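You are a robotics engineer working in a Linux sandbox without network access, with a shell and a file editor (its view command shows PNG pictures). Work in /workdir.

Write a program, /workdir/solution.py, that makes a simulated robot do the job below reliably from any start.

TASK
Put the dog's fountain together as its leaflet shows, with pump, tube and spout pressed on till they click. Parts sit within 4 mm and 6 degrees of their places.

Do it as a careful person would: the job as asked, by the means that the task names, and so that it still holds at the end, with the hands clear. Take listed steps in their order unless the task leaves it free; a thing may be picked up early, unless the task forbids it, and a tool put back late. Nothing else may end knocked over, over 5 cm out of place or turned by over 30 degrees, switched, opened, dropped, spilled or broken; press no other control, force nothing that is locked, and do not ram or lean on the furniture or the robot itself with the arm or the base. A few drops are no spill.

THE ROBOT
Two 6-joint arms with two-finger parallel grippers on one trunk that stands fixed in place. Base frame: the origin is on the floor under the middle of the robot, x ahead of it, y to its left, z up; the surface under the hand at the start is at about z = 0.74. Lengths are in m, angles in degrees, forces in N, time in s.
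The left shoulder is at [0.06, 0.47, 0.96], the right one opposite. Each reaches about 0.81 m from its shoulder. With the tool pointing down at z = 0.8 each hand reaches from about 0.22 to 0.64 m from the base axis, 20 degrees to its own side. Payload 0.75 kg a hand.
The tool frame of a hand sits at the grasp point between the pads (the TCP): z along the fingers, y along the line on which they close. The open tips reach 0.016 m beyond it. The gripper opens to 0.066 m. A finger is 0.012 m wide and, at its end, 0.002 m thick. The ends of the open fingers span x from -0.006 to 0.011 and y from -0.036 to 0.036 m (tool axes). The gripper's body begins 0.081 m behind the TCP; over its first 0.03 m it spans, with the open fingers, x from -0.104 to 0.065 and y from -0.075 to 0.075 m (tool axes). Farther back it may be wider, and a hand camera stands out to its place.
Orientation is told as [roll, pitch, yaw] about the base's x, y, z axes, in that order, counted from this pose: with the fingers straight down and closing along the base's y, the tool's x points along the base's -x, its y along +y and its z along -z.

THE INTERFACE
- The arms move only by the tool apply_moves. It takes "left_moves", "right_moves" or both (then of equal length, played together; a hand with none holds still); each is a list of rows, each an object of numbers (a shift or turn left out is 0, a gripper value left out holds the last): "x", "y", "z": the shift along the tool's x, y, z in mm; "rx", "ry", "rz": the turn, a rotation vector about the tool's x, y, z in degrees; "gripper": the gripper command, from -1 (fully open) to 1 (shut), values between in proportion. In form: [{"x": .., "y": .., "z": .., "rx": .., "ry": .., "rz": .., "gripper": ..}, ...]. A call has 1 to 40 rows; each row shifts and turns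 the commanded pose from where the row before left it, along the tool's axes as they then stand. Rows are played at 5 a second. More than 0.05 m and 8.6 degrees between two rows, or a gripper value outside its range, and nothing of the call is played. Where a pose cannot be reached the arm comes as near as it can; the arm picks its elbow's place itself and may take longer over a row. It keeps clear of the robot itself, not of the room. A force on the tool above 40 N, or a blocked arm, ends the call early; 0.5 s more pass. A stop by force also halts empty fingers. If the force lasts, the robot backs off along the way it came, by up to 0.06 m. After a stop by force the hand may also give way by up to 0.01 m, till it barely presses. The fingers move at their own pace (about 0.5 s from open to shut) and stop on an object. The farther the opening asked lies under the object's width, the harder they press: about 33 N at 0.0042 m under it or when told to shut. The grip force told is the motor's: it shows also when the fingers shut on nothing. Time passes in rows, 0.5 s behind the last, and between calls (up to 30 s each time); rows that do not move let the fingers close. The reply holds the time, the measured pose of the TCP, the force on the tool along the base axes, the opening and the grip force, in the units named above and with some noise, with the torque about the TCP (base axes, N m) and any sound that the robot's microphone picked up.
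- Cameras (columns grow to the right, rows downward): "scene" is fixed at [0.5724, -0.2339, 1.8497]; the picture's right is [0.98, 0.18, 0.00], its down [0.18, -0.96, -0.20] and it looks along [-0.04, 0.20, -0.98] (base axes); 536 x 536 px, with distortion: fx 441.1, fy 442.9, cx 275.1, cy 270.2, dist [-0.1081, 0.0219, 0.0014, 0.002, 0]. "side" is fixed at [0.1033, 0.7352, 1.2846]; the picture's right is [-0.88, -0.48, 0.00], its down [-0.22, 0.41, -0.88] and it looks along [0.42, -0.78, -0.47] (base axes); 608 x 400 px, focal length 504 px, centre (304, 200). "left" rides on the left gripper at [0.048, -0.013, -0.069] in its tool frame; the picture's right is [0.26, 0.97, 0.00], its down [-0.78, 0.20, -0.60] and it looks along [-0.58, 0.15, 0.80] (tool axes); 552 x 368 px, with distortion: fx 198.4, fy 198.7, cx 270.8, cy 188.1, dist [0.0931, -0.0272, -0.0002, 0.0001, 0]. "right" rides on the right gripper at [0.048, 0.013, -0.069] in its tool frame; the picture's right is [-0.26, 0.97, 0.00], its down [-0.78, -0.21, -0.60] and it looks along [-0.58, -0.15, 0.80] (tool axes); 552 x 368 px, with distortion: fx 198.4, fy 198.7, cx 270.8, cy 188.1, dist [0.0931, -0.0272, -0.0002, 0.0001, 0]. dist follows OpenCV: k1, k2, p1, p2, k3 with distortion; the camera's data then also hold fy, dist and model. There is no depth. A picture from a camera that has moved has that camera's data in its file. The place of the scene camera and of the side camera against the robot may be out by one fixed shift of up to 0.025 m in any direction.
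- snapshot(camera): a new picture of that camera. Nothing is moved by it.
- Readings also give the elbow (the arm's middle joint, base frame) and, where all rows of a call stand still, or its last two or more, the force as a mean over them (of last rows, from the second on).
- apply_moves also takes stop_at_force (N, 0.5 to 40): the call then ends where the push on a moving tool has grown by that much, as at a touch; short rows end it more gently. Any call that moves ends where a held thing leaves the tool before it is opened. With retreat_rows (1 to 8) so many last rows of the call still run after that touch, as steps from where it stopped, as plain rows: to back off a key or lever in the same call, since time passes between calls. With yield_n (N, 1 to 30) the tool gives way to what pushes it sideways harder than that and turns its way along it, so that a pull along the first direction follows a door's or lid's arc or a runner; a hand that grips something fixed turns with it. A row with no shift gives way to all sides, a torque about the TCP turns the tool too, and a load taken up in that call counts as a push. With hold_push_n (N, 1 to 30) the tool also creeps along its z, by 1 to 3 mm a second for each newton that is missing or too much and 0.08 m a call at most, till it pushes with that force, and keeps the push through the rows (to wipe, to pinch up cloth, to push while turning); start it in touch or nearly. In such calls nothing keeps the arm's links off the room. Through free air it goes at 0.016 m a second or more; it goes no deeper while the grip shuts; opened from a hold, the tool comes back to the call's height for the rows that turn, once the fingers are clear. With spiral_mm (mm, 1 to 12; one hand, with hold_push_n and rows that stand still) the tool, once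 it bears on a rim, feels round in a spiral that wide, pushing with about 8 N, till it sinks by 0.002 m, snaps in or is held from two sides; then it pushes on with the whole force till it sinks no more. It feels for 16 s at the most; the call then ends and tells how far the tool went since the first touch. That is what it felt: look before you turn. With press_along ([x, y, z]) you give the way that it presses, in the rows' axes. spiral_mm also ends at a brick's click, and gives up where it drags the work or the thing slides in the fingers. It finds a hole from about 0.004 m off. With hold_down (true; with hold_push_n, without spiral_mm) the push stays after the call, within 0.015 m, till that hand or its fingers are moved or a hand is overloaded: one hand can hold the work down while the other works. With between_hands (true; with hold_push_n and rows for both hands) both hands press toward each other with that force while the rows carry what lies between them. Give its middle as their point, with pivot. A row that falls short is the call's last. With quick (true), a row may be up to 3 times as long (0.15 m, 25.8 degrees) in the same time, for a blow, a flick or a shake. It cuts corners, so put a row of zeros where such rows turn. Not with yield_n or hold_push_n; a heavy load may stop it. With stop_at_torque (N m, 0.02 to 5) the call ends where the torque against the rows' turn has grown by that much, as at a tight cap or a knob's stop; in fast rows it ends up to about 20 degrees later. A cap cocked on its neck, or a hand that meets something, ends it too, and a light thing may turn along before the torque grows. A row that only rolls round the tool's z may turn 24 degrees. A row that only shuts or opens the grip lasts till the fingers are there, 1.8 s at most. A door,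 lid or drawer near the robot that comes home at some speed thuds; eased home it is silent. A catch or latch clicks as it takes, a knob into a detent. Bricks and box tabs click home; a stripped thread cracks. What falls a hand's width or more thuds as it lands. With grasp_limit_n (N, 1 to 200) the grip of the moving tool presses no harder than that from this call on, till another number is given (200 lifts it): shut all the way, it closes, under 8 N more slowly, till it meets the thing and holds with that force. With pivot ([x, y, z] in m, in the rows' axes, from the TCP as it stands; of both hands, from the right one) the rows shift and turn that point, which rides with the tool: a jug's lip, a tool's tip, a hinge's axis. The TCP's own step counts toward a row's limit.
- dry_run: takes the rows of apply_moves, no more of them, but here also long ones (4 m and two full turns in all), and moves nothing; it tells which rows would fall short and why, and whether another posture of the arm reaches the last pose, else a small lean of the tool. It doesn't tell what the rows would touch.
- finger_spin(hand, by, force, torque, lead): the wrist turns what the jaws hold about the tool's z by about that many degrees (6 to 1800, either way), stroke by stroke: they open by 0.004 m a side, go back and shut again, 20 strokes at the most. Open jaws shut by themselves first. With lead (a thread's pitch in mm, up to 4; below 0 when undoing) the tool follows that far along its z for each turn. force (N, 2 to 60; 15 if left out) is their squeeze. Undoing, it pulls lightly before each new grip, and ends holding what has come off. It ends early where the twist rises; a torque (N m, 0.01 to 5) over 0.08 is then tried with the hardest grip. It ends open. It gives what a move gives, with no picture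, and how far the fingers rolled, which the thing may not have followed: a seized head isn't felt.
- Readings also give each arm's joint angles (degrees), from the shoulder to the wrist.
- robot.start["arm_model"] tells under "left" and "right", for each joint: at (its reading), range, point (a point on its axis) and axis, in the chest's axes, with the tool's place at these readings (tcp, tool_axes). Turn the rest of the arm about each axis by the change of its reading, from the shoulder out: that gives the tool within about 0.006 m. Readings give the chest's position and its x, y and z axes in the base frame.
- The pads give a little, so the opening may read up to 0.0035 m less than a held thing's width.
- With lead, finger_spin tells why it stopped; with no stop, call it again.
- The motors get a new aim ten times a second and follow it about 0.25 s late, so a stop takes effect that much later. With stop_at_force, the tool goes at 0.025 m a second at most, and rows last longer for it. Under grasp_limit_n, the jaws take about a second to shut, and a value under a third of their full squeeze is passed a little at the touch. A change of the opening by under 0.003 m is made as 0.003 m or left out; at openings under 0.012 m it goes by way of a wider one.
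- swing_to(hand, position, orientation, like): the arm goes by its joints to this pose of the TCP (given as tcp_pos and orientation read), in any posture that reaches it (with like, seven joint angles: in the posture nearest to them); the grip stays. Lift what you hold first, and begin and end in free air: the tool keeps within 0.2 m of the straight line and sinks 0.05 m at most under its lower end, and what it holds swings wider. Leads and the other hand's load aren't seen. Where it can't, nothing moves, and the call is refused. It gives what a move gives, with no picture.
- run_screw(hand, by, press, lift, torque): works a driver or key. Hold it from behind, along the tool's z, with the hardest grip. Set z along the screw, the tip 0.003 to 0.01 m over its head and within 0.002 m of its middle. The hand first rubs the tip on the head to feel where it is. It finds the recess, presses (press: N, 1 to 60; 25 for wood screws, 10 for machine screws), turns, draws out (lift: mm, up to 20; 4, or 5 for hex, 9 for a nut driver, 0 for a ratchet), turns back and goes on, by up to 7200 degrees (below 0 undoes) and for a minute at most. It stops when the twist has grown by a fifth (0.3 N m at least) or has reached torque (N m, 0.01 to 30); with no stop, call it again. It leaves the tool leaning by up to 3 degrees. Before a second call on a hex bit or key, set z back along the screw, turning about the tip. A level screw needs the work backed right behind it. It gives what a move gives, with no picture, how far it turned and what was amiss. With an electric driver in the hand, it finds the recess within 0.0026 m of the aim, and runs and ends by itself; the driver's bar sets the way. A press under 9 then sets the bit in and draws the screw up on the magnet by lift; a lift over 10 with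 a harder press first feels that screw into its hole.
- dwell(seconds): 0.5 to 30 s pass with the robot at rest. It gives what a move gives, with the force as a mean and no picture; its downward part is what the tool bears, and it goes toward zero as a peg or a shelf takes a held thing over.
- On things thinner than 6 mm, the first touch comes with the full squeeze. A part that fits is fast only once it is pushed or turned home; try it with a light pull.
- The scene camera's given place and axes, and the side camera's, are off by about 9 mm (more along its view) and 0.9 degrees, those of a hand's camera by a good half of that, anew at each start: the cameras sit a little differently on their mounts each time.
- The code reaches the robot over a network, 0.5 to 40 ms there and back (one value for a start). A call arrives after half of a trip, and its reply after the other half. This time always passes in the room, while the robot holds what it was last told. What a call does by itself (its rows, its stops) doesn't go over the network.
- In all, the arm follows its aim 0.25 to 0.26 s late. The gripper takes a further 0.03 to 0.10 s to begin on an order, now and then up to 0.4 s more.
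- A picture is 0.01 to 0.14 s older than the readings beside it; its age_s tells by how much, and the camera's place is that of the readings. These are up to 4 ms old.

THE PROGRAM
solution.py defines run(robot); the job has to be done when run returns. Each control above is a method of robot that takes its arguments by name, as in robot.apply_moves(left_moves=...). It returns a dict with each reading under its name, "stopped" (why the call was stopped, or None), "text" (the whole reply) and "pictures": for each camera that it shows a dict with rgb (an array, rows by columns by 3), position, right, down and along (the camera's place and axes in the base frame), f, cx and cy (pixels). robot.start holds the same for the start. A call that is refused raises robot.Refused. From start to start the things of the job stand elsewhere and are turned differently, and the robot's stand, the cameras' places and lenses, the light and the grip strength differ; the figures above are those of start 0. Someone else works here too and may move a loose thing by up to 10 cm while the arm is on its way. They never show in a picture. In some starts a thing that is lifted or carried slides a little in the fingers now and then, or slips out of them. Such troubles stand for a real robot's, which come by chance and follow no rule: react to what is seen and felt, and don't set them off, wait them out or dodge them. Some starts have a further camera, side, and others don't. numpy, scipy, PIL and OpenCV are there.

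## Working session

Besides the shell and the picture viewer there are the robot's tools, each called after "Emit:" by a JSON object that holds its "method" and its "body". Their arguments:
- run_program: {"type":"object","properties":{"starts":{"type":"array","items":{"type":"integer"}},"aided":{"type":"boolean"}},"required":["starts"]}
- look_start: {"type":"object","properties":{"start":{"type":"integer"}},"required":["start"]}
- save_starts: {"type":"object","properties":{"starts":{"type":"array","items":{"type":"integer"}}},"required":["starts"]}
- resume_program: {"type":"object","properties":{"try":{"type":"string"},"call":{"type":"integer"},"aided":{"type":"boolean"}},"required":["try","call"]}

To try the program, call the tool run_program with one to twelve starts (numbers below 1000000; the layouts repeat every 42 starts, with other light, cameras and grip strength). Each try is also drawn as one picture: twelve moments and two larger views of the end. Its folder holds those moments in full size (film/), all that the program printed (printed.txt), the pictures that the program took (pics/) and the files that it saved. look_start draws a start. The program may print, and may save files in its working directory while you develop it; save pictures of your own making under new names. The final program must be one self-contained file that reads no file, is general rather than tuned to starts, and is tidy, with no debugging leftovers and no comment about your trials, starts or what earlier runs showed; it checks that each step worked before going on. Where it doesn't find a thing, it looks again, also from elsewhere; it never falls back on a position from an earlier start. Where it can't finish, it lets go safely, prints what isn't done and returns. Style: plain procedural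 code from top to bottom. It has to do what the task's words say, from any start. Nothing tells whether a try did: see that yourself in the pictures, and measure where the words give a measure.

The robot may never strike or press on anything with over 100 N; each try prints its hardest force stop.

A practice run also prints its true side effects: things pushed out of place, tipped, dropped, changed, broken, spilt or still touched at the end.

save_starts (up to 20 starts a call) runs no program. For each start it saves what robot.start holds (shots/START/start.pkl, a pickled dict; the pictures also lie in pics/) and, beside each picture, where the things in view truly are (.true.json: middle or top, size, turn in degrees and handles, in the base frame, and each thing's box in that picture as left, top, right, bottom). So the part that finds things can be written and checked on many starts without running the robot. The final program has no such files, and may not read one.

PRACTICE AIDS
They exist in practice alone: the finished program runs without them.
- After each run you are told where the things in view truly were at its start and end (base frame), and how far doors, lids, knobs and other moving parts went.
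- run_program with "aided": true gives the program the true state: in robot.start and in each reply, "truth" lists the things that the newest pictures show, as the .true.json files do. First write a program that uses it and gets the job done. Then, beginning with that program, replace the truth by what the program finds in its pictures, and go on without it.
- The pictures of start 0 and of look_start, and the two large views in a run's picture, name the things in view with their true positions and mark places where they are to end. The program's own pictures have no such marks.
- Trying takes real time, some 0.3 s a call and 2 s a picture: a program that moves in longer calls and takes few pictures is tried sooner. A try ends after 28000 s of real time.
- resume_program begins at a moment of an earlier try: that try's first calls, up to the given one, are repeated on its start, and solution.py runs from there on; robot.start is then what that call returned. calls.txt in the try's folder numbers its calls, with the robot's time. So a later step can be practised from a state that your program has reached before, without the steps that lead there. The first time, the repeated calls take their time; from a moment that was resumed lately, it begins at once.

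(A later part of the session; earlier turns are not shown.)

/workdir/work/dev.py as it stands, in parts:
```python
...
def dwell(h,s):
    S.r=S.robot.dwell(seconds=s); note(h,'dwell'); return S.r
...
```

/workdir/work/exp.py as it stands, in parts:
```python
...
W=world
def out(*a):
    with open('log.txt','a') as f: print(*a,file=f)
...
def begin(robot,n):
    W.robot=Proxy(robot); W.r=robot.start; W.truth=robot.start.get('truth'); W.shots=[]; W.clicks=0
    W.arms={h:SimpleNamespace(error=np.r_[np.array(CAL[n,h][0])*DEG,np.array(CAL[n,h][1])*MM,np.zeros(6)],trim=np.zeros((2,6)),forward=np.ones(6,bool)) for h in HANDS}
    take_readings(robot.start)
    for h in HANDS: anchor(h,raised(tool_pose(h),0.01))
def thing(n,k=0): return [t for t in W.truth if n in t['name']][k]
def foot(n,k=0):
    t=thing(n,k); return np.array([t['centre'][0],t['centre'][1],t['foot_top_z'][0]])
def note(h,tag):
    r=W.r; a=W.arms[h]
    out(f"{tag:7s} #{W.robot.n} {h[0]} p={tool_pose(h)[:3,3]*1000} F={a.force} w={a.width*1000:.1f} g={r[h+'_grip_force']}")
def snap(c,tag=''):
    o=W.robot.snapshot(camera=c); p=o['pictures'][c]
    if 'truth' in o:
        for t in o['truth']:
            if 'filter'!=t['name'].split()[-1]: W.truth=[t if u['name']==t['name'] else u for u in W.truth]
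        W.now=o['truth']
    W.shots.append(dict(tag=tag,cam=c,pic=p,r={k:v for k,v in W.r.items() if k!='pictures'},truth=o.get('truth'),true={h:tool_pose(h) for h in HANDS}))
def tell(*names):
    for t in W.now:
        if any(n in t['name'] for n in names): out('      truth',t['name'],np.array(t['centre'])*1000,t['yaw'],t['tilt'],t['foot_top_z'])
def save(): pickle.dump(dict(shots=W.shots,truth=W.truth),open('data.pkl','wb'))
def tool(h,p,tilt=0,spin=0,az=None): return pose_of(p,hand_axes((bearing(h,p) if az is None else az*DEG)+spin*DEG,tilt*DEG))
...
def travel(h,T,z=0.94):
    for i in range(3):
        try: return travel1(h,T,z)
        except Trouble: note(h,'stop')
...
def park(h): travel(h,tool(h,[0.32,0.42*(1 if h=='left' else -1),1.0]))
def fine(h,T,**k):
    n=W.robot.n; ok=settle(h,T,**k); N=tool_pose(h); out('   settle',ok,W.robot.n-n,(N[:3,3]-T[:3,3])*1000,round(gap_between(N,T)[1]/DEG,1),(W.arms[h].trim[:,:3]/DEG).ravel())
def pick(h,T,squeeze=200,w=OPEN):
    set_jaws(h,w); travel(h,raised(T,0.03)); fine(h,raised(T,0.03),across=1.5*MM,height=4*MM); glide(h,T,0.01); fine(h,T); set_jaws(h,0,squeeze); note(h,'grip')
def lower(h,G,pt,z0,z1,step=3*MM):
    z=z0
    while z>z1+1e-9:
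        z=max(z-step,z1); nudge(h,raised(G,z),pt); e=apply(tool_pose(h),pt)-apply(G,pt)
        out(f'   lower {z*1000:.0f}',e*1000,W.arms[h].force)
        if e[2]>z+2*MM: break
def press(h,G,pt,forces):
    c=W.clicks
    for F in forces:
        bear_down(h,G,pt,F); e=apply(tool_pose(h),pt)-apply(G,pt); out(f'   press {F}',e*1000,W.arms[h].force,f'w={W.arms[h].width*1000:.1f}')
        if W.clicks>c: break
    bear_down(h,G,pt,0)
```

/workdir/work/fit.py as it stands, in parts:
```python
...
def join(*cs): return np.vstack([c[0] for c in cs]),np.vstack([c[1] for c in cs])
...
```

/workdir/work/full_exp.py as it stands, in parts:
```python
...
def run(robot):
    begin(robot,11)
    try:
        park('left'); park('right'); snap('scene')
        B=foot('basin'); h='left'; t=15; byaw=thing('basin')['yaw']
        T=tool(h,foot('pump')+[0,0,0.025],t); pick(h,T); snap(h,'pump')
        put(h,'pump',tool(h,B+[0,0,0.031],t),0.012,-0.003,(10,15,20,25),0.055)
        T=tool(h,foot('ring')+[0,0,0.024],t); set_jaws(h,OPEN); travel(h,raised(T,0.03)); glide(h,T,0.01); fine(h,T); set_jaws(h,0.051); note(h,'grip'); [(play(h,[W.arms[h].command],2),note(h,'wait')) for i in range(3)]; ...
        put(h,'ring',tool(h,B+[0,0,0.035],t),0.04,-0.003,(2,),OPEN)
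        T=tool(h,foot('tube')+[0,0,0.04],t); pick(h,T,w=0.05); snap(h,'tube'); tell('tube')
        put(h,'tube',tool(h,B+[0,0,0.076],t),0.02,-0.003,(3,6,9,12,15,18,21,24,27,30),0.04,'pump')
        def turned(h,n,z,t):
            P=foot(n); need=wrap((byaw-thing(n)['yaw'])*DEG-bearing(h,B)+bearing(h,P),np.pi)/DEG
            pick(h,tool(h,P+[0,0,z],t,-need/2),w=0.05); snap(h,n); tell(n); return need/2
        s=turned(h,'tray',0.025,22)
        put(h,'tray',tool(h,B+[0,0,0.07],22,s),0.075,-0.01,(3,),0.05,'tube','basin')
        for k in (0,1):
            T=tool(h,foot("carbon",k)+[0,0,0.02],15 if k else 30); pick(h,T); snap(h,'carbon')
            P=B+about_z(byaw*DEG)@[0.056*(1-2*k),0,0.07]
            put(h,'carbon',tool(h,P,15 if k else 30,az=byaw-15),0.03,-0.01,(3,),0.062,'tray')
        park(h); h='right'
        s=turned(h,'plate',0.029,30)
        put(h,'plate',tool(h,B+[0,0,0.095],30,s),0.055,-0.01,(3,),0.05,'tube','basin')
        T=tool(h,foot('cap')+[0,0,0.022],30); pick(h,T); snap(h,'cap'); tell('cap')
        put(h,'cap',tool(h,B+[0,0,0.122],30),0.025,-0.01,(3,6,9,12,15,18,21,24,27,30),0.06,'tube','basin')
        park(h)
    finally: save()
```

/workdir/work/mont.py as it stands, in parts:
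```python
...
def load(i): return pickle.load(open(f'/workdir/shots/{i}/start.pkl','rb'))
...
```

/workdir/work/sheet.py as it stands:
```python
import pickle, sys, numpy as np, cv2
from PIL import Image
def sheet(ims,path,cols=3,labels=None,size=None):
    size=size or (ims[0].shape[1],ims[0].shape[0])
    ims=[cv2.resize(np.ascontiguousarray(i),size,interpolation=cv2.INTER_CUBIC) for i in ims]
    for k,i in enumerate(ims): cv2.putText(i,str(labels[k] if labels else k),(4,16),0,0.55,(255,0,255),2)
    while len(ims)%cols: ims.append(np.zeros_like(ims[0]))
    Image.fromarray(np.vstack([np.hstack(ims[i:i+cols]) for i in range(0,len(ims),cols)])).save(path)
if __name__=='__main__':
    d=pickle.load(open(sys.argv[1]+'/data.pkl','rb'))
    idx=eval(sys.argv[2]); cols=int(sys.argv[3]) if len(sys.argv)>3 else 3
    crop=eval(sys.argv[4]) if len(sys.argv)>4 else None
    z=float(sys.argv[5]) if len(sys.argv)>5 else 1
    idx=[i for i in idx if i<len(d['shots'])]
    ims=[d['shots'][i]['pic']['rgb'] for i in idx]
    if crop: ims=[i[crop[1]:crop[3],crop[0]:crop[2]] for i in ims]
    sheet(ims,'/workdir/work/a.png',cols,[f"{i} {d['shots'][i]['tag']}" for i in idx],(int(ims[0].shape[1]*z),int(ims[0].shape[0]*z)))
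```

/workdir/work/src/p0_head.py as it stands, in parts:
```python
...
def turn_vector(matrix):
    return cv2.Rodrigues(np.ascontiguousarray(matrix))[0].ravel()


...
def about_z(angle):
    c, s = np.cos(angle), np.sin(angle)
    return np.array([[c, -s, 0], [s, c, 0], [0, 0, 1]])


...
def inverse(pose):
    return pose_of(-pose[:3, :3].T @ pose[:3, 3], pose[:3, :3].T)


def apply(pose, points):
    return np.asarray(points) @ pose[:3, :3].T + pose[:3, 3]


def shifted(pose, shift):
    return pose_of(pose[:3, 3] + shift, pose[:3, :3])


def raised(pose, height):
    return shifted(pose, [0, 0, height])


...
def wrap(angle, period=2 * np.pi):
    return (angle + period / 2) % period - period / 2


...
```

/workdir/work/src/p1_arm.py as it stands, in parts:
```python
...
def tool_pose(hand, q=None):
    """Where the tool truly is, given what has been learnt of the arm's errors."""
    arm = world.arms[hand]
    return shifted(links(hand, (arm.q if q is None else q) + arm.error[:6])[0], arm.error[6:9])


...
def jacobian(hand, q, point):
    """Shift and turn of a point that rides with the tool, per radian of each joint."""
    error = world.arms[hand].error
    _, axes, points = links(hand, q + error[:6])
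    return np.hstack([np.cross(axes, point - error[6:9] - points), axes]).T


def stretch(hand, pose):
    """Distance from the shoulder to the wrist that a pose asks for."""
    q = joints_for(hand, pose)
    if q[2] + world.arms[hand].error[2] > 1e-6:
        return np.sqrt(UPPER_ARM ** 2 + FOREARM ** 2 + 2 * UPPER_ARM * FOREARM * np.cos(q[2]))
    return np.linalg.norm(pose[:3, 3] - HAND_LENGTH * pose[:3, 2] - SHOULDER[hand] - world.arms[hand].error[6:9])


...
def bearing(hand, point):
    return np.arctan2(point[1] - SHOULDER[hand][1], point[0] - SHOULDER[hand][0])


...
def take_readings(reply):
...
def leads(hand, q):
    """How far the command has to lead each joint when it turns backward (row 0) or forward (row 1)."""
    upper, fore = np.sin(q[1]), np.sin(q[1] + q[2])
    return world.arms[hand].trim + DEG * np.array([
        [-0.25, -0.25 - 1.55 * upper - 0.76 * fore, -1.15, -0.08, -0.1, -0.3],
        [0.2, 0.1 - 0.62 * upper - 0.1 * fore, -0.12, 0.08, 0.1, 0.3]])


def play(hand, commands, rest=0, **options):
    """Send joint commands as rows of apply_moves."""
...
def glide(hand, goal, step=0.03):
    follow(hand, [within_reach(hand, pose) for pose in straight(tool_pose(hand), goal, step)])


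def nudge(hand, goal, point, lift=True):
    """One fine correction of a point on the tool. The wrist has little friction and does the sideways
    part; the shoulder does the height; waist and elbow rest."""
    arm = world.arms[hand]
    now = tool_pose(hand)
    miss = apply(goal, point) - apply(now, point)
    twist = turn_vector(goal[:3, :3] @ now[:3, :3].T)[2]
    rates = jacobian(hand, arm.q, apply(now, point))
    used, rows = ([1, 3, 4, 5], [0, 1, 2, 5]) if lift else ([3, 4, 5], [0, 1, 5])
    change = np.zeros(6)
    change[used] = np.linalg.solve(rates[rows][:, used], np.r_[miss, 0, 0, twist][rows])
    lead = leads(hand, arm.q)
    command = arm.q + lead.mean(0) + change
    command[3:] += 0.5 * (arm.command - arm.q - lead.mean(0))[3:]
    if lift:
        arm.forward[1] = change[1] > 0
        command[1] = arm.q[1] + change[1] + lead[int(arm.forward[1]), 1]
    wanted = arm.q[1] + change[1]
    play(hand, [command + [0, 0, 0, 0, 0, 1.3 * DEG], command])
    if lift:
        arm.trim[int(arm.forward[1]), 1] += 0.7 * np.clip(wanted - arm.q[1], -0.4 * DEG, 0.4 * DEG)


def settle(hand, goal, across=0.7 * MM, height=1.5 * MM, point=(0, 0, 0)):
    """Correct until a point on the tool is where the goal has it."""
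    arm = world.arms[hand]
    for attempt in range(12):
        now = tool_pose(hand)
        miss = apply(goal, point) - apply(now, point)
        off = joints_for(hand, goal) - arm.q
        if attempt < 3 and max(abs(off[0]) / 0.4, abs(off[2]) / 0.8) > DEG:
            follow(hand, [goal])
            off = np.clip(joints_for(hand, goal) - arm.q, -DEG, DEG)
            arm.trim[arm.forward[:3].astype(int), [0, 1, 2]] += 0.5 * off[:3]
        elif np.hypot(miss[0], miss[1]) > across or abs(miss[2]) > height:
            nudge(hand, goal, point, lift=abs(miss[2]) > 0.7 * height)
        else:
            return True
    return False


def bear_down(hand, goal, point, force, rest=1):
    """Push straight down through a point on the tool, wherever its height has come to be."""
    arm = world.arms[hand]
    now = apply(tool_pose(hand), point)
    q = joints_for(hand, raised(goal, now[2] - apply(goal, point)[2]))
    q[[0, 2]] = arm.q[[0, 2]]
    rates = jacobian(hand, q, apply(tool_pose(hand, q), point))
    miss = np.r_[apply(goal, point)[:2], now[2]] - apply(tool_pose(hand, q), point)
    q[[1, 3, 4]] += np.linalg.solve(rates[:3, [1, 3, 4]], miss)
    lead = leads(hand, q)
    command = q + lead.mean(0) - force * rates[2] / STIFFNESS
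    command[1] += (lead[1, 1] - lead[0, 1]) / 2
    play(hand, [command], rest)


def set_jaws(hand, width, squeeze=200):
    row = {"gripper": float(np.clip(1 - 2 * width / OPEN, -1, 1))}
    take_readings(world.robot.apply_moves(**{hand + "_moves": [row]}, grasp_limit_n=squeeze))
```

Emit:
{"method": "run_program", "body": {"starts": [11], "aided": true}}

```text
start 11: the program ran to its end; ended at 58 s after 58 calls; force stops 0; side effects: fountain pump is still touched; picture: runs/016_start11/film.png
truly, at the start (base frame, m): fountain basin middle [0.501, 0.025, 0.787], turned -14.0 degrees; foam ring middle [0.295, 0.035, 0.761], turned -114.0 degrees; filter tray middle [0.499, 0.282, 0.762], turned -173.0 degrees; carbon filter middle [0.34, 0.408, 0.757], turned -171.0 degrees; carbon filter middle [0.298, 0.286, 0.757], turned 13.0 degrees; drinking plate middle [0.518, -0.243, 0.762], turned -15.0 degrees; water pump middle [0.342, 0.143, 0.77], turned 150.0 degrees; riser tube middle [0.322, -0.048, 0.788], turned -91.0 degrees; spout cap middle [0.327, -0.211, 0.763], turned 20.0 degrees; beige work board middle [0.423, 0.036, 0.749], turned -91.0 degrees
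truly, at the end (base frame, m): fountain basin middle [0.501, 0.025, 0.787], turned -14.0 degrees; foam ring middle [0.295, 0.035, 0.761], turned -114.0 degrees; filter tray middle [0.499, 0.282, 0.762], turned -173.0 degrees; carbon filter middle [0.34, 0.408, 0.757], turned -171.0 degrees; carbon filter middle [0.298, 0.286, 0.757], turned 13.0 degrees; drinking plate middle [0.518, -0.243, 0.762], turned -15.0 degrees; water pump middle [0.501, 0.025, 0.776], turned 153.0 degrees; riser tube middle [0.322, -0.048, 0.788], turned -91.0 degrees; spout cap middle [0.327, -0.211, 0.763], turned 20.0 degrees; beige work board middle [0.423, 0.036, 0.749], turned -91.0 degrees; dog fountain leaflet middle [0.761, -0.069, 0.873], turned -90.0 degrees
```

```bash
cd /workdir; d=$(ls -d runs/* | tail -1); cut -c1-110 $d/log.txt | grep -v settle | awk '/lower/{l=$0;next} l{print l;l=""} {print}'
```

```text
grip    #11 l p=[342.4 142.5 774.9] F=[-2.3  2.8 -0.3] w=38.7 g=30.1
== (0, 0) 8
   lower 9 [ 3.1 -3.6 30.2] [-6.1  5.7 -0.2]
      truth water pump [507.  19. 806.] 153.0 2 [0.785, 0.827]
   press 8 [-3.9  3.9  8.2] [ 1.8 -0.9 -0.9] w=38.7
   press 14 [-2.7  2.8  1.8] [ 7.1 -7.4 12.1] w=38.7
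   press 20 [-2.7  2.9  1.9] [ 5.2 -6.7 18. ] w=38.5
   press 26 [-2.6  2.9  1.9] [ 6.5 -5.5 20.4] w=38.5
   press 32 [-2.5  2.9  1.8] [ 6.4 -6.8 27.2] w=38.5
      truth fountain basin [501.  25. 787.] -14.0 0 [0.75, 0.825]
      truth water pump [497.  29. 780.] 153.0 9 [0.756, 0.804]
== (0, 0) 5
   lower 3 [ 2.6 -3.2 11.9] [ 10.9 -10.1  -3.9]
      truth water pump [505.  20. 788.] 153.0 3 [0.767, 0.81]
   press 8 [-2.1  2.5  3.5] [-0.9  0.8  1.3] w=38.5
   press 14 [-0.7  0.7  0.2] [-6.7  6.1 10.5] w=38.5
   !! 56 None heard: snap
   press 20 [-1.1  1.2 -0.8] [ 1.1 -1.7 21. ] w=38.5
      truth fountain basin [501.  25. 787.] -14.0 0 [0.75, 0.825]
      truth water pump [501.  25. 776.] 153.0 0 [0.756, 0.796]
```

```bash
cd /workdir; python3 - <<'E'
s=open('work/full_exp.py').read()
s=s.replace("set_jaws(h,0.051); note(h,'grip'); [(play(h,[W.arms[h].command],2),note(h,'wait')) for i in range(3)];","set_jaws(h,0,1.5); note(h,'grip');").replace("(10,15,20,25)","(6,12,18,24,30,33)")
open('solution.py','w').write(s); open('work/full_exp.py','w').write(s)
E
```

```text
(no output)
```

Emit:
{"method": "run_program", "body": {"starts": [11], "aided": true}}

```text
start 11: the program crashed; ended at 122 s after 110 calls; force stops 1, the hardest at 48 N; side effects: none; picture: runs/017_start11/film.png
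truly, at the start (base frame, m): fountain basin middle [0.501, 0.025, 0.787], turned -14.0 degrees; foam ring middle [0.295, 0.035, 0.761], turned -114.0 degrees; filter tray middle [0.499, 0.282, 0.762], turned -173.0 degrees; carbon filter middle [0.34, 0.408, 0.757], turned -171.0 degrees; carbon filter middle [0.298, 0.286, 0.757], turned 13.0 degrees; drinking plate middle [0.518, -0.243, 0.762], turned -15.0 degrees; water pump middle [0.342, 0.143, 0.77], turned 150.0 degrees; riser tube middle [0.322, -0.048, 0.788], turned -91.0 degrees; spout cap middle [0.327, -0.211, 0.763], turned 20.0 degrees; beige work board middle [0.423, 0.036, 0.749], turned -91.0 degrees
truly, at the end (base frame, m): fountain basin middle [0.504, 0.021, 0.787], turned -14.0 degrees; foam ring middle [0.5, 0.282, 0.767], turned -80.0 degrees; filter tray middle [0.498, 0.282, 0.762], turned -173.0 degrees; carbon filter middle [0.34, 0.408, 0.757], turned -171.0 degrees; carbon filter middle [0.298, 0.286, 0.757], turned 13.0 degrees; drinking plate middle [0.518, -0.243, 0.762], turned -15.0 degrees; water pump middle [0.504, 0.021, 0.776], turned 153.0 degrees; riser tube middle [0.453, 0.049, 0.763], turned -147.0 degrees; spout cap middle [0.327, -0.211, 0.763], turned 20.0 degrees; beige work board middle [0.423, 0.036, 0.749], turned -91.0 degrees; dog fountain leaflet middle [0.761, -0.069, 0.873], turned -90.0 degrees
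Traceback (most recent call last):
  File "solution.py", line 22, in run
    s=turned(h,'tray',0.025,22)
  File "solution.py", line 21, in turned
    pick(h,tool(h,P+[0,0,z],t,-need/2),w=0.05); snap(h,n); tell(n); return need/2
    ~~~~^^^^^^^^^^^^^^^^^^^^^^^^^^^^^^^^^^^^^^
  File "/workdir/work/exp.py", line 59, in pick
    set_jaws(h,w); travel(h,raised(T,0.03)); fine(h,raised(T,0.03),across=1.5*MM,height=4*MM); glide(h,T,0.01); fine(h,T); set_jaws(h,0,squeeze); note(h,'grip')
                                                                                               ~~~~~^^^^^^^^^^
  File "p1_arm", line 162, in glide
  File "p1_arm", line 152, in follow
  File "p1_arm", line 125, in play
exp.Trouble: the left arm was stopped: stopped in row 4 (left hand): the force on the tool passed its limit at 48 N (the readings are from after the stop); the commanded pose is now the measured one
```

```bash
cd /workdir; d=$(ls -d runs/* | tail -1); cut -c1-110 $d/log.txt | grep -v settle | awk '/lower/{l=$0;next} l{print l;l=""} {print}' | tail -n +5; python3 work/sheet.py $d "[7,11,12,13,15,16,17,18,19,20,22,24,29,31,32,34,36,37,38,40]" 5 "(110,20,440,320)" 1
```

```text
   lower -3 [ 0.3 -1.3  1.5] [-4.8  6.2  5.5]
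      truth water pump [501.  24. 777.] 153.0 0 [0.757, 0.797]
   press 6 [ 0.3 -1.   1.4] [ 4.7 -6.4  8.7] w=38.7
   press 12 [-0.1 -0.3  1.3] [-2.7  2.8 12.6] w=38.7
   press 18 [-0.1 -0.2  1.2] [ 2.8 -3.1 15.7] w=38.7
   !! 28 None heard: snap
   press 24 [ 0.2 -0.1  0.3] [ 9.4 -9.1 19.8] w=38.7
      truth water pump [501.  25. 776.] 153.0 0 [0.756, 0.796]
      truth water pump [501.  25. 776.] 153.0 0 [0.756, 0.796]
grip    #44 l p=[296.1  33.5 774.4] F=[-0.3  1.3 -0.3] w=52.9 g=7.6
ring    #54 l p=[501.4  24.7 824.8] F=[ 1.4 -0.8 -1.4] w=46.0 g=2.5
      truth foam ring [501.  26. 805.] -98.0 1 [0.794, 0.817]
0.5808652415248182
   lower 25 [ 1.9 -1.6 30.7] [-12.1  12.8   2.8]
      truth foam ring [502.  24. 797.] -98.0 1 [0.785, 0.808]
   press 2 [ 0.   1.1 29.4] [-6.9  7.9  1.8] w=46.9
      truth foam ring [500.  27. 797.] -97.0 4 [0.783, 0.811]
      truth foam ring [496.  29. 786.] -102.0 29 [0.757, 0.815]
grip    #73 l p=[321.8 -48.2 790.8] F=[-1.2  1.9 -0.9] w=14.3 g=29.7
      truth riser tube [322. -48. 788.] -90.0 1 [0.75, 0.826]
tube    #79 l p=[501.3  24.7 846. ] F=[-11.7  12.7  -0.3] w=13.9 g=30.3
      truth water pump [501.  25. 776.] 153.0 0 [0.756, 0.796]
      truth riser tube [501.  25. 842.] -69.0 1 [0.804, 0.88]
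0.5833534205763795
   lower 15 [ 0.7 -1.2 19.5] [-6.6  6.2  1.8]
      truth riser tube [502.  24. 842.] -69.0 0 [0.804, 0.88]
   press 3 [-1.8  1.6 12.5] [-10.2  10.6   0.8] w=13.9
   press 6 [-1.1  1.6 11.8] [-11.6  11.7   8. ] w=13.9
   press 9 [-1.   1.6 11.8] [ 3.7 -2.8 13.3] w=13.9
   press 12 [-1.   1.6 11.8] [-3.6  2.9 12.7] w=13.9
   press 15 [-1.6  2.4 11.4] [-6.7  7.6 16.4] w=13.9
   press 18 [-2.4  3.4 10.8] [-2.3  2.5 18.3] w=14.1
   press 21 [-8.4  8.1 -8.3] [-2.   2.  14.8] w=14.3
   press 24 [ -7.7   7.6 -10.1] [-0.6  1.1 30.1] w=14.3
   press 27 [ -7.3   6.9 -12.4] [-1.4  1.1 30.5] w=13.9
   press 30 [ -8.4   8.2 -24.1] [ 0.1  1.  28.7] w=13.9
      truth riser tube [483.  42. 818.] -77.0 48 [0.785, 0.851]
      truth water pump [504.  21. 776.] 153.0 0 [0.756, 0.796]
      truth riser tube [453.  49. 763.] -147.0 90 [0.753, 0.774]
   !! 110 stopped in row 4 (left hand): the force on the tool passed its limit at 48 N (the readings are from 
```

```bash
cd /workdir
cat > solution.py <<'E'
import sys; sys.path.insert(0,'/workdir/work')
from exp import *
pt=np.zeros(3)
def nudge2(hand, goal, point, kick, mem, rest, inc):
    arm = world.arms[hand]; now = tool_pose(hand)
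    miss = apply(goal, point) - apply(now, point); twist = turn_vector(goal[:3, :3] @ now[:3, :3].T)[2]
    rates = jacobian(hand, arm.q, apply(now, point)); used, rows = ([1, 3, 4, 5], [0, 1, 2, 5])
    change = np.zeros(6); change[used] = np.linalg.solve(rates[rows][:, used], np.r_[miss, 0, 0, twist][rows])
    lead = leads(hand, arm.q); command = arm.q + lead.mean(0) + change
    W.bias=(1-mem)*W.bias+mem*(arm.command - arm.q - lead.mean(0)); command[3:] += W.bias[3:]
    W.b1=(1-inc)*W.b1+inc*(arm.command-arm.q-lead[1])[1]
    command[1] = arm.q[1] + change[1] + lead[1, 1]+W.b1
    q0=arm.q.copy()
    play(hand, [command + [0, 0, 0, 0, 0, kick * DEG], command] if kick else [command], rest)
    return (arm.q-q0-change)/DEG
def run(robot):
    begin(robot,11); np.set_printoptions(precision=2); rng=np.random.default_rng(0)
    park('left'); park('right')
    h='left'; travel(h,tool(h,[0.42,0.05,0.95],10))
    for v in ((1.3,0.3,0,0.5),(0,0.3,0,0.5),(1.3,0.3,2,0.5),(4,0.3,0,0.5),(1.3,0.6,0,0.8),(1.3,0.1,0,0.3),(0,0.3,2,0.5)):
        E=[];Q=[]
        for k in range(5):
            G=tool(h,[0.42+rng.normal()*.02,0.05+rng.normal()*.02,0.86],12); glide(h,raised(G,0.06)); glide(h,raised(G,0.03)); W.bias=np.zeros(6); W.b1=0
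            for z in np.arange(27,-1,-3)*MM:
                dq=nudge2(h,raised(G,z),pt,*v); E.append(about_z(-bearing(h,G[:3,3]))@(tool_pose(h)[:3,3]-G[:3,3]-[0,0,z])*1000); Q.append(dq)
        E=np.array(E).reshape(5,-1,3); Q=np.array(Q).reshape(5,-1,6)
        out(v,'first',np.sqrt((E[:,:2]**2).mean((0,1))),'later',np.sqrt((E[:,2:]**2).mean((0,1))),'mean',E[:,2:].mean((0,1)),'max',np.abs(E[:,2:]).max((0,1)),'dq',Q[:,2:].std((0,1)))
E
```

```text
(no output)
```

Emit:
{"method": "run_program", "body": {"starts": [11], "aided": true}}

```text
start 11: the program ran to its end; ended at 423 s after 425 calls; force stops 0; side effects: none; picture: runs/018_start11/film.png
truly, at the start (base frame, m): fountain basin middle [0.501, 0.025, 0.787], turned -14.0 degrees; foam ring middle [0.295, 0.035, 0.761], turned -114.0 degrees; filter tray middle [0.499, 0.282, 0.762], turned -173.0 degrees; carbon filter middle [0.34, 0.408, 0.757], turned -171.0 degrees; carbon filter middle [0.298, 0.286, 0.757], turned 13.0 degrees; drinking plate middle [0.518, -0.243, 0.762], turned -15.0 degrees; water pump middle [0.342, 0.143, 0.77], turned 150.0 degrees; riser tube middle [0.322, -0.048, 0.788], turned -91.0 degrees; spout cap middle [0.327, -0.211, 0.763], turned 20.0 degrees; beige work board middle [0.423, 0.036, 0.749], turned -91.0 degrees
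truly, at the end (base frame, m): fountain basin middle [0.501, 0.025, 0.787], turned -14.0 degrees; foam ring middle [0.295, 0.035, 0.761], turned -114.0 degrees; filter tray middle [0.499, 0.282, 0.762], turned -173.0 degrees; carbon filter middle [0.34, 0.408, 0.757], turned -171.0 degrees; carbon filter middle [0.298, 0.286, 0.757], turned 13.0 degrees; drinking plate middle [0.518, -0.243, 0.762], turned -15.0 degrees; water pump middle [0.342, 0.143, 0.77], turned 150.0 degrees; riser tube middle [0.322, -0.048, 0.788], turned -91.0 degrees; spout cap middle [0.327, -0.211, 0.763], turned 20.0 degrees; beige work board middle [0.423, 0.036, 0.749], turned -91.0 degrees; dog fountain leaflet middle [0.761, -0.069, 0.873], turned -90.0 degrees
```

```bash
cd /workdir; d=$(ls -d runs/* | tail -1); cat $d/log.txt
```

```text
(1.3, 0.3, 0, 0.5) first [0.74 0.26 0.74] later [0.87 0.43 1.39] mean [ 0.06  0.01 -0.05] max [1.7  1.38 3.24] dq [0.02 0.15 0.09 0.12 0.22 0.16]
(0, 0.3, 0, 0.5) first [1.02 0.38 1.35] later [0.97 0.42 1.36] mean [ 0.06 -0.04  0.01] max [2.57 0.9  2.86] dq [0.02 0.14 0.08 0.14 0.24 0.12]
(1.3, 0.3, 2, 0.5) first [0.96 0.43 1.52] later [0.69 0.37 1.06] mean [ 0.04 -0.02  0.09] max [1.99 0.79 2.85] dq [0.02 0.11 0.09 0.15 0.19 0.23]
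(4, 0.3, 0, 0.5) first [0.81 0.33 1.48] later [0.73 0.34 1.1 ] mean [-0.05 -0.01 -0.05] max [1.66 0.88 2.08] dq [0.03 0.12 0.09 0.11 0.21 0.18]
(1.3, 0.6, 0, 0.8) first [1.06 0.28 1.46] later [0.84 0.44 1.24] mean [-0.02 -0.03 -0.07] max [1.91 0.97 2.71] dq [0.02 0.12 0.07 0.15 0.18 0.18]
(1.3, 0.1, 0, 0.3) first [0.59 0.47 0.97] later [0.72 0.34 1.08] mean [-0.28 -0.09 -0.22] max [1.47 0.75 2.6 ] dq [0.02 0.11 0.07 0.12 0.19 0.18]
(0, 0.3, 2, 0.5) first [0.77 0.27 1.37] later [0.9  0.36 1.62] mean [-0.18 -0.02 -0.4 ] max [2.6  0.86 4.25] dq [0.02 0.15 0.16 0.12 0.23 0.11]
```

```bash
cd /workdir; python3 - <<'E'
s=open('work/src/p1_arm.py').read()
a=s.index('def nudge('); b=s.index('def settle(')
s=s[:a]+'''def nudge(hand, goal, point, lift=True, free=True):
    """One fine correction of a point on the tool. The wrist has little friction and does the sideways
    part; the shoulder does the height; waist and elbow rest."""
    arm = world.arms[hand]
    now = tool_pose(hand)
    miss = apply(goal, point) - apply(now, point)
    twist = turn_vector(goal[:3, :3] @ now[:3, :3].T)[2]
    rates = jacobian(hand, arm.q, apply(now, point))
    used, rows = ([1, 3, 4, 5], [0, 1, 2, 5]) if lift else ([3, 4, 5], [0, 1, 5])
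    wanted = arm.q.copy()
    wanted[used] += np.linalg.solve(rates[rows][:, used], np.r_[miss, 0, 0, twist][rows])
    lead = leads(hand, arm.q)
    command = wanted + lead.mean(0)
    if lift:
        arm.forward[1] = wanted[1] > arm.q[1]
        command[1] = wanted[1] + lead[int(arm.forward[1]), 1]
    # The robot ignores very small changes of its aim; a short roll to and fro makes it take them.
    play(hand, [command + [0, 0, 0, 0, 0, 1.3 * DEG], command])
    if free:
        off = np.clip(wanted - arm.q, -0.6 * DEG, 0.6 * DEG)
        arm.trim[:, 3:] += 0.2 * off[3:]
        arm.trim[int(arm.forward[1]), 1] += 0.4 * off[1] * lift
        arm.trim = np.clip(arm.trim, -DEG, DEG)


'''+s[b:]
a=s.index('def bear_down(')
s=s[:a]+'''def lower(hand, goal, point, entry, across):
    """Go down to the goal in short steps, lined up before the height `entry` is passed.
    Returns the height above the goal at which the hand came to rest."""
    def miss():
        return apply(tool_pose(hand), point) - apply(goal, point)

    stalls = 0
    for _ in range(60):
        before = miss()
        above = before[2] > entry + 0.7 * MM
        if above and before[2] < entry + 5 * MM and np.hypot(before[0], before[1]) > across and stalls > -6:
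            stalls -= 1
            nudge(hand, raised(goal, before[2]), point, lift=False)
            continue
        step = np.clip((before[2] - entry) / 2, 3.5 * MM, 10 * MM)
        nudge(hand, raised(goal, before[2] - step - 1.5 * MM * max(stalls, 0)), point, free=before[2] - step > entry)
        if before[2] - miss()[2] > 1.0 * MM:
            stalls = min(stalls, 0)
        elif not above or stalls >= 0:
            stalls = max(stalls, 0) + 1
        if stalls >= 2 + above or miss()[2] < -4 * MM:
            break
    return miss()[2]


'''+s[a:]
open('work/src/p1_arm.py','w').write(s)
s=open('work/exp.py').read()
a=s.index('def lower('); b=s.index('def press(')
s=s[:a]+s[b:]
open('work/exp.py','w').write(s)
E
cat > solution.py <<'E'
import sys; sys.path.insert(0,'/workdir/work')
from exp import *
pt=np.zeros(3)
def put(h,n,G,z0,forces,w,*names,pt=pt,hover=0.012):
    travel(h,raised(G,z0+hover),0.96); fine(h,raised(G,z0+hover),point=pt); snap(h,n); note(h,n); tell(n,*names); out(stretch(h,raised(G,z0+hover)))
    k=W.robot.n; z=lower(h,G,pt,z0,0.8*MM); out('   rest',z*1000,W.robot.n-k,W.arms[h].force); snap(h,n); tell(n)
    if forces: press(h,G,pt,forces); snap(h,n); tell(n)
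    set_jaws(h,w); glide(h,raised(G,0.08)); snap(h,n); tell(n,*names)
F=(6,12,18,24,30,33)
def run(robot):
    begin(robot,11)
    try:
        park('left'); park('right'); snap('scene')
        B=foot('basin'); h='left'; t=18; byaw=thing('basin')['yaw']
        T=tool(h,foot('pump')+[0,0,0.025],t); pick(h,T); snap(h,'pump')
        put(h,'pump',tool(h,B+[0,0,0.031],t),0.006,F,0.055)
        T=tool(h,foot('ring')+[0,0,0.029],t); T=shifted(T,T[:3,1]*0.0245); pick(h,T,8,0.024); snap(h,'ring')
        G=tool(h,B+[0,0,0.04],t); G=shifted(G,G[:3,1]*0.0245); 
        travel(h,raised(G,0.035)); fine(h,raised(G,0.035)); snap(h,'ring'); note(h,'ring'); tell('ring')
        z=lower(h,raised(G,0.017),pt,0.008,1*MM); out('rest',z*1000); snap(h,'ring'); tell('ring'); set_jaws(h,0.018); snap(h,'ring'); tell('ring'); glide(h,raised(G,0.08)); snap(h,'ring'); tell('ring')
        T=tool(h,foot('tube')+[0,0,0.04],t); pick(h,T,w=0.05); snap(h,'tube'); tell('tube')
        put(h,'tube',tool(h,B+[0,0,0.076],t),0.011,F,0.04,'pump',pt=apply(inverse(T),foot('tube')))
        def turned(h,n,z,t):
            P=foot(n); need=wrap((byaw-thing(n)['yaw'])*DEG-bearing(h,B)+bearing(h,P),np.pi)/DEG
            pick(h,tool(h,P+[0,0,z],t,-need/2),w=0.05); snap(h,n); tell(n); return need/2
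        s=turned(h,'tray',0.025,22)
        put(h,'tray',tool(h,B+[0,0,0.07],22,s),0.068,(),0.05,'tube','basin')
        for k in (0,1):
            T=tool(h,foot("carbon",k)+[0,0,0.02],15 if k else 30); pick(h,T); snap(h,'carbon')
            P=B+about_z(byaw*DEG)@[0.056*(1-2*k),0,0.07]
            put(h,'carbon',tool(h,P,15 if k else 30,az=byaw-15),0.006,(),0.062,'tray',hover=0.025)
        park(h); h='right'
        s=turned(h,'plate',0.029,30)
        put(h,'plate',tool(h,B+[0,0,0.095],30,s),0.047,(),0.05,'tube','basin')
        T=tool(h,foot('cap')+[0,0,0.022],30); pick(h,T); snap(h,'cap'); tell('cap')
        put(h,'cap',tool(h,B+[0,0,0.122],30),0.013,F,0.06,'tube','basin',pt=apply(inverse(T),foot('cap')))
        park(h)
    finally: save()
E
```

```text
(no output)
```

Emit:
{"method": "run_program", "body": {"starts": [11], "aided": true}}

```text
start 11: the program crashed; ended at 101 s after 98 calls; force stops 0; side effects: fountain pump is still touched; fountain riser is still touched; picture: runs/019_start11/film.png
truly, at the start (base frame, m): fountain basin middle [0.501, 0.025, 0.787], turned -14.0 degrees; foam ring middle [0.295, 0.035, 0.761], turned -114.0 degrees; filter tray middle [0.499, 0.282, 0.762], turned -173.0 degrees; carbon filter middle [0.34, 0.408, 0.757], turned -171.0 degrees; carbon filter middle [0.298, 0.286, 0.757], turned 13.0 degrees; drinking plate middle [0.518, -0.243, 0.762], turned -15.0 degrees; water pump middle [0.342, 0.143, 0.77], turned 150.0 degrees; riser tube middle [0.322, -0.048, 0.788], turned -91.0 degrees; spout cap middle [0.327, -0.211, 0.763], turned 20.0 degrees; beige work board middle [0.423, 0.036, 0.749], turned -91.0 degrees
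truly, at the end (base frame, m): fountain basin middle [0.5, 0.025, 0.787], turned -14.0 degrees; foam ring middle [0.5, 0.027, 0.785], turned -89.0 degrees; filter tray middle [0.499, 0.282, 0.762], turned -173.0 degrees; carbon filter middle [0.34, 0.408, 0.757], turned -171.0 degrees; carbon filter middle [0.298, 0.286, 0.757], turned 13.0 degrees; drinking plate middle [0.517, -0.243, 0.762], turned -15.0 degrees; water pump middle [0.5, 0.025, 0.776], turned 154.0 degrees; riser tube middle [0.503, 0.023, 0.826], turned -78.0 degrees; spout cap middle [0.327, -0.211, 0.763], turned 20.0 degrees; beige work board middle [0.423, 0.036, 0.749], turned -91.0 degrees; dog fountain leaflet middle [0.761, -0.069, 0.873], turned -90.0 degrees
Traceback (most recent call last):
  File "solution.py", line 22, in run
    put(h,'tube',tool(h,B+[0,0,0.076],t),0.011,F,0.04,'pump',pt=apply(inverse(T),foot('tube')))
    ~~~^^^^^^^^^^^^^^^^^^^^^^^^^^^^^^^^^^^^^^^^^^^^^^^^^^^^^^^^^^^^^^^^^^^^^^^^^^^^^^^^^^^^^^^^
  File "solution.py", line 7, in put
    if forces: press(h,G,pt,forces); snap(h,n); tell(n)
               ~~~~~^^^^^^^^^^^^^^^
  File "/workdir/work/exp.py", line 63, in press
    bear_down(h,G,pt,F); e=apply(tool_pose(h),pt)-apply(G,pt); out(f'   press {F}',e*1000,W.arms[h].force,f'w={W.arms[h].width*1000:.1f}')
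    ~~~~~~~~~^^^^^^^^^^
  File "p1_arm", line 245, in bear_down
  File "p1_arm", line 125, in play
exp.Trouble: the left arm was stopped: stopped in row 2 (left hand): the held thing left the tool; the commanded pose is now the measured one
```

```bash
cd /workdir; d=$(ls -d runs/* | tail -1); cut -c1-110 $d/log.txt | grep -v settle | tail -n +4; python3 -c "
import pickle; print([(i,s['tag']) for i,s in enumerate(pickle.load(open('$d/data.pkl','rb'))['shots'])])"
```

```text
0.5685890758626313
   rest 1.5659820890122633 7 [-8.9  8.4  6.2]
      truth water pump [501.  24. 777.] 154.0 1 [0.757, 0.797]
   press 6 [ 0.4 -0.2  1.5] [ 6.  -5.1  7.1] w=38.7
   press 12 [0.2 0.  1.7] [ 10.  -10.3  11.1] w=38.7
   press 18 [0.1 0.1 1.6] [-0.9  1.1 15.3] w=38.7
   press 24 [0.  0.2 1.6] [ 0.2 -0.6 20.1] w=38.7
   press 30 [0.  0.4 1.6] [-3.4  3.4 23.2] w=38.7
   !! 31 None heard: snap
   press 33 [0.  0.5 0.3] [ 0.2 -0.3 25.2] w=38.7
      truth water pump [501.  25. 776.] 154.0 0 [0.756, 0.796]
      truth water pump [501.  25. 776.] 154.0 0 [0.756, 0.796]
grip    #43 l p=[316.   46.4 779.6] F=[-2.7  4.5  2.4] w=6.6 g=15.3
ring    #50 l p=[518.3  41.9 824.9] F=[ 5.9 -4.5 -1.7] w=5.1 g=6.5
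      truth foam ring [501.  24. 807.] -94.0 2 [0.794, 0.819]
rest 3.84185475515586
      truth foam ring [502.  22. 796.] -93.0 8 [0.779, 0.812]
      truth foam ring [508.  30. 787.] -94.0 38 [0.754, 0.82]
      truth foam ring [507.  29. 786.] -95.0 36 [0.754, 0.819]
grip    #74 l p=[322.3 -48.  790.3] F=[ 1.1 -2.  -0.7] w=14.1 g=30.2
      truth riser tube [322. -47. 788.] -89.0 0 [0.75, 0.826]
tube    #81 l p=[500.9  25.  850.4] F=[-8.4  8.3  3.2] w=13.9 g=30.0
      truth water pump [501.  25. 776.] 154.0 0 [0.756, 0.796]
      truth riser tube [500.  26. 847.] -70.0 1 [0.809, 0.886]
0.5733421923036696
   rest 1.1124457321157744 11 [-2.1  1.1 12.3]
      truth riser tube [502.  25. 825.] -68.0 1 [0.787, 0.863]
   press 6 [-0.7  0.5  0.8] [-3.   4.7  6.4] w=13.9
   press 12 [-2.3  2.4  0.1] [-1.4  1.9 14.3] w=13.9
   press 18 [-2.8  2.9  0. ] [ 1.7 -1.6 17.2] w=13.9
   press 24 [-4.5  4.3 -2. ] [ 8.3 -8.1 21.4] w=13.9
   !! 98 stopped in row 2 (left hand): the held thing left the tool; the commanded pose is now the measured on
[(0, ''), (1, 'pump'), (2, 'pump'), (3, 'pump'), (4, 'pump'), (5, 'pump'), (6, 'ring'), (7, 'ring'), (8, 'ring'), (9, 'ring'), (10, 'ring'), (11, 'tube'), (12, 'tube'), (13, 'tube')]
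```

```bash
cd /workdir; python3 work/sheet.py runs/019_start11 "[6,7,8,9,11,12,13]" 4 "(110,20,440,320)" 1.1
```

```text
(no output)
```

View /workdir/work/a.png

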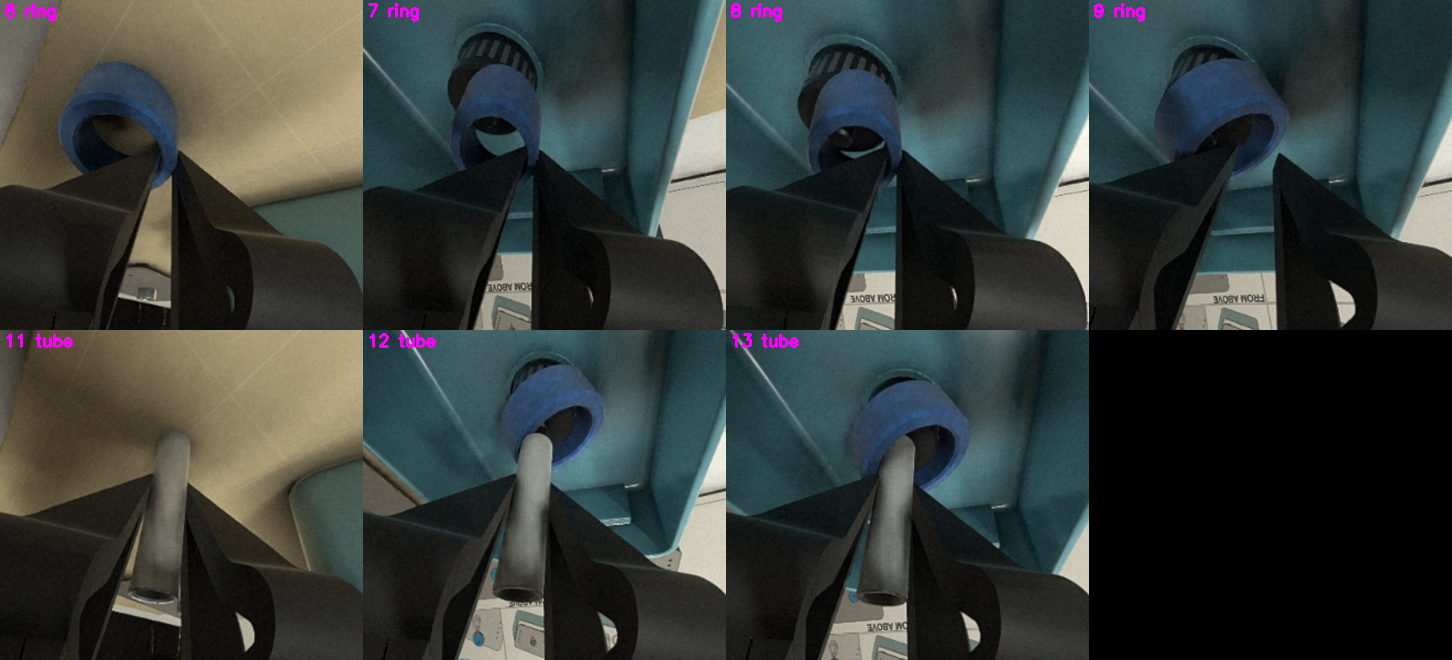

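```bash
cd /workdir
cp solution.py work/full_exp.py; python3 - <<'E'
s=open('work/full_exp.py').read()
a=s.index("        B=foot('basin')"); b=s.index("        def turned")
s=s[:a]+'''        B=foot('basin'); h='left'; byaw=thing('basin')['yaw']
        T=tool(h,B+about_z(byaw*DEG)@[0,0.073,0.07],12,az=byaw); pick(h,T,w=0.035); snap(h,'basin'); tell('basin')
        glide(h,raised(T,0.015),0.005); snap(h,'basin'); tell('basin'); note(h,'lifted')
        T=shifted(T,[-0.02,0.068,0]); glide(h,raised(T,0.015),0.01); snap(h,'basin'); tell('basin'); glide(h,T,0.005); set_jaws(h,0.035); glide(h,raised(T,0.06)); snap(h,'basin'); tell('basin')
        B=foot('basin'); byaw=thing('basin')['yaw']; t=0
        T=tool(h,foot('pump')+[0,0,0.025],t); pick(h,T); snap(h,'pump')
        put(h,'pump',tool(h,B+[0,0,0.031],t),0.006,F,0.055)
        T=tool(h,foot('ring')+[0,0,0.022],5); set_jaws(h,OPEN); travel(h,raised(T,0.03)); glide(h,T,0.01); fine(h,T); set_jaws(h,0.0525); note(h,'grip'); take_readings(W.robot.dwell(seconds=2)); note(h,'grip'); snap(h,'ring')
        put(h,'ring',tool(h,B+[0,0,0.033],5),0.025,(),OPEN)
        t=5
        T=tool(h,foot('tube')+[0,0,0.04],t); pick(h,T,w=0.05); snap(h,'tube'); tell('tube')
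        put(h,'tube',tool(h,B+[0,0,0.076],t),0.011,F,0.04,'pump',pt=apply(inverse(T),foot('tube')))
'''+s[b:]
s=s.replace("F=(6,12,18,24,30,33)","F=range(6,40,3)").replace("turned(h,'plate',0.029,30)","turned(h,'plate',0.029,40)").replace("0.095],30,s","0.095],40,s").replace("0.022],30)","0.022],40)").replace("0.122],30)","0.122],40)")
open('solution.py','w').write(s)
E
```

```text
(no output)
```

Emit:
{"method": "run_program", "body": {"starts": [11], "aided": true}}

```text
start 11: the program crashed; ended at 35 s after 34 calls; force stops 1, the hardest at 47 N; side effects: fountain basin is still touched; picture: runs/020_start11/film.png
truly, at the start (base frame, m): fountain basin middle [0.501, 0.025, 0.787], turned -14.0 degrees; foam ring middle [0.295, 0.035, 0.761], turned -114.0 degrees; filter tray middle [0.499, 0.282, 0.762], turned -173.0 degrees; carbon filter middle [0.34, 0.408, 0.757], turned -171.0 degrees; carbon filter middle [0.298, 0.286, 0.757], turned 13.0 degrees; drinking plate middle [0.518, -0.243, 0.762], turned -15.0 degrees; water pump middle [0.342, 0.143, 0.77], turned 150.0 degrees; riser tube middle [0.322, -0.048, 0.788], turned -91.0 degrees; spout cap middle [0.327, -0.211, 0.763], turned 20.0 degrees; beige work board middle [0.423, 0.036, 0.749], turned -91.0 degrees
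truly, at the end (base frame, m): fountain basin middle [0.477, 0.091, 0.787], turned -14.0 degrees; foam ring middle [0.295, 0.035, 0.761], turned -114.0 degrees; filter tray middle [0.499, 0.282, 0.762], turned -173.0 degrees; carbon filter middle [0.34, 0.408, 0.757], turned -171.0 degrees; carbon filter middle [0.298, 0.286, 0.757], turned 13.0 degrees; drinking plate middle [0.518, -0.243, 0.762], turned -15.0 degrees; water pump middle [0.342, 0.143, 0.77], turned 150.0 degrees; riser tube middle [0.322, -0.048, 0.788], turned -91.0 degrees; spout cap middle [0.327, -0.211, 0.763], turned 20.0 degrees; beige work board middle [0.423, 0.036, 0.749], turned -91.0 degrees
Traceback (most recent call last):
  File "solution.py", line 19, in run
    T=tool(h,foot('pump')+[0,0,0.025],t); pick(h,T); snap(h,'pump')
                                          ~~~~^^^^^
  File "/workdir/work/exp.py", line 59, in pick
    set_jaws(h,w); travel(h,raised(T,0.03)); fine(h,raised(T,0.03),across=1.5*MM,height=4*MM); glide(h,T,0.01); fine(h,T); set_jaws(h,0,squeeze); note(h,'grip')
                                                                                               ~~~~~^^^^^^^^^^
  File "p1_arm", line 162, in glide
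  File "p1_arm", line 152, in follow
  File "p1_arm", line 125, in play
exp.Trouble: the left arm was stopped: stopped in row 4 (left hand): the force on the tool passed its limit at 47 N (the readings are from after the stop); the commanded pose is now the measured one
```

```bash
cd /workdir; d=$(ls -d runs/* | tail -1); cut -c1-110 $d/log.txt | grep -v settle; python3 -c "
import pickle; print(' '.join(f'{i}{s[\"tag\"][:4]}' for i,s in enumerate(pickle.load(open('$d/data.pkl','rb'))['shots'])))"
```

```text
grip    #10 l p=[517.8  95.8 818.2] F=[ 4.7 -3.5  3.6] w=4.8 g=30.5
      truth fountain basin [501.  25. 787.] -14.0 0 [0.75, 0.825]
      truth fountain basin [499.  26. 790.] -13.0 2 [0.75, 0.829]
lifted  #13 l p=[514.9  96.5 822.6] F=[ -2.6   2.1 -12.7] w=5.0 g=30.1
      truth fountain basin [476.  90. 788.] -13.0 1 [0.75, 0.827]
      truth fountain basin [476.  91. 787.] -14.0 0 [0.75, 0.825]
   !! 34 stopped in row 4 (left hand): the force on the tool passed its limit at 47 N (the readings are from a
0 1basi 2basi 3basi 4basi
```

```bash
cd /workdir
python3 - <<'E'
s=open('solution.py').read()
s=s.replace("        T=tool(h,B+about_z","        pick(h,tool(h,foot('pump')+[0,0,0.025],18)); put(h,'pump',tool(h,B+[0,0,0.031],18),0.006,(),0.055)\n        T=tool(h,B+about_z")
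s=s.replace("""T=tool(h,foot('pump')+[0,0,0.025],t); pick(h,T); snap(h,'pump')
        put(h,'pump',tool(h,B+[0,0,0.031],t),0.006,F,0.055)""","""T=tool(h,foot('pump')+[0,0,0.025],t); pick(h,T); snap(h,'pump'); tell('pump'); press(h,T,pt,F); set_jaws(h,0.055); glide(h,raised(T,0.08)); snap(h,'pump'); tell('pump','basin')""")
open('solution.py','w').write(s)
E
```

```text
(no output)
```

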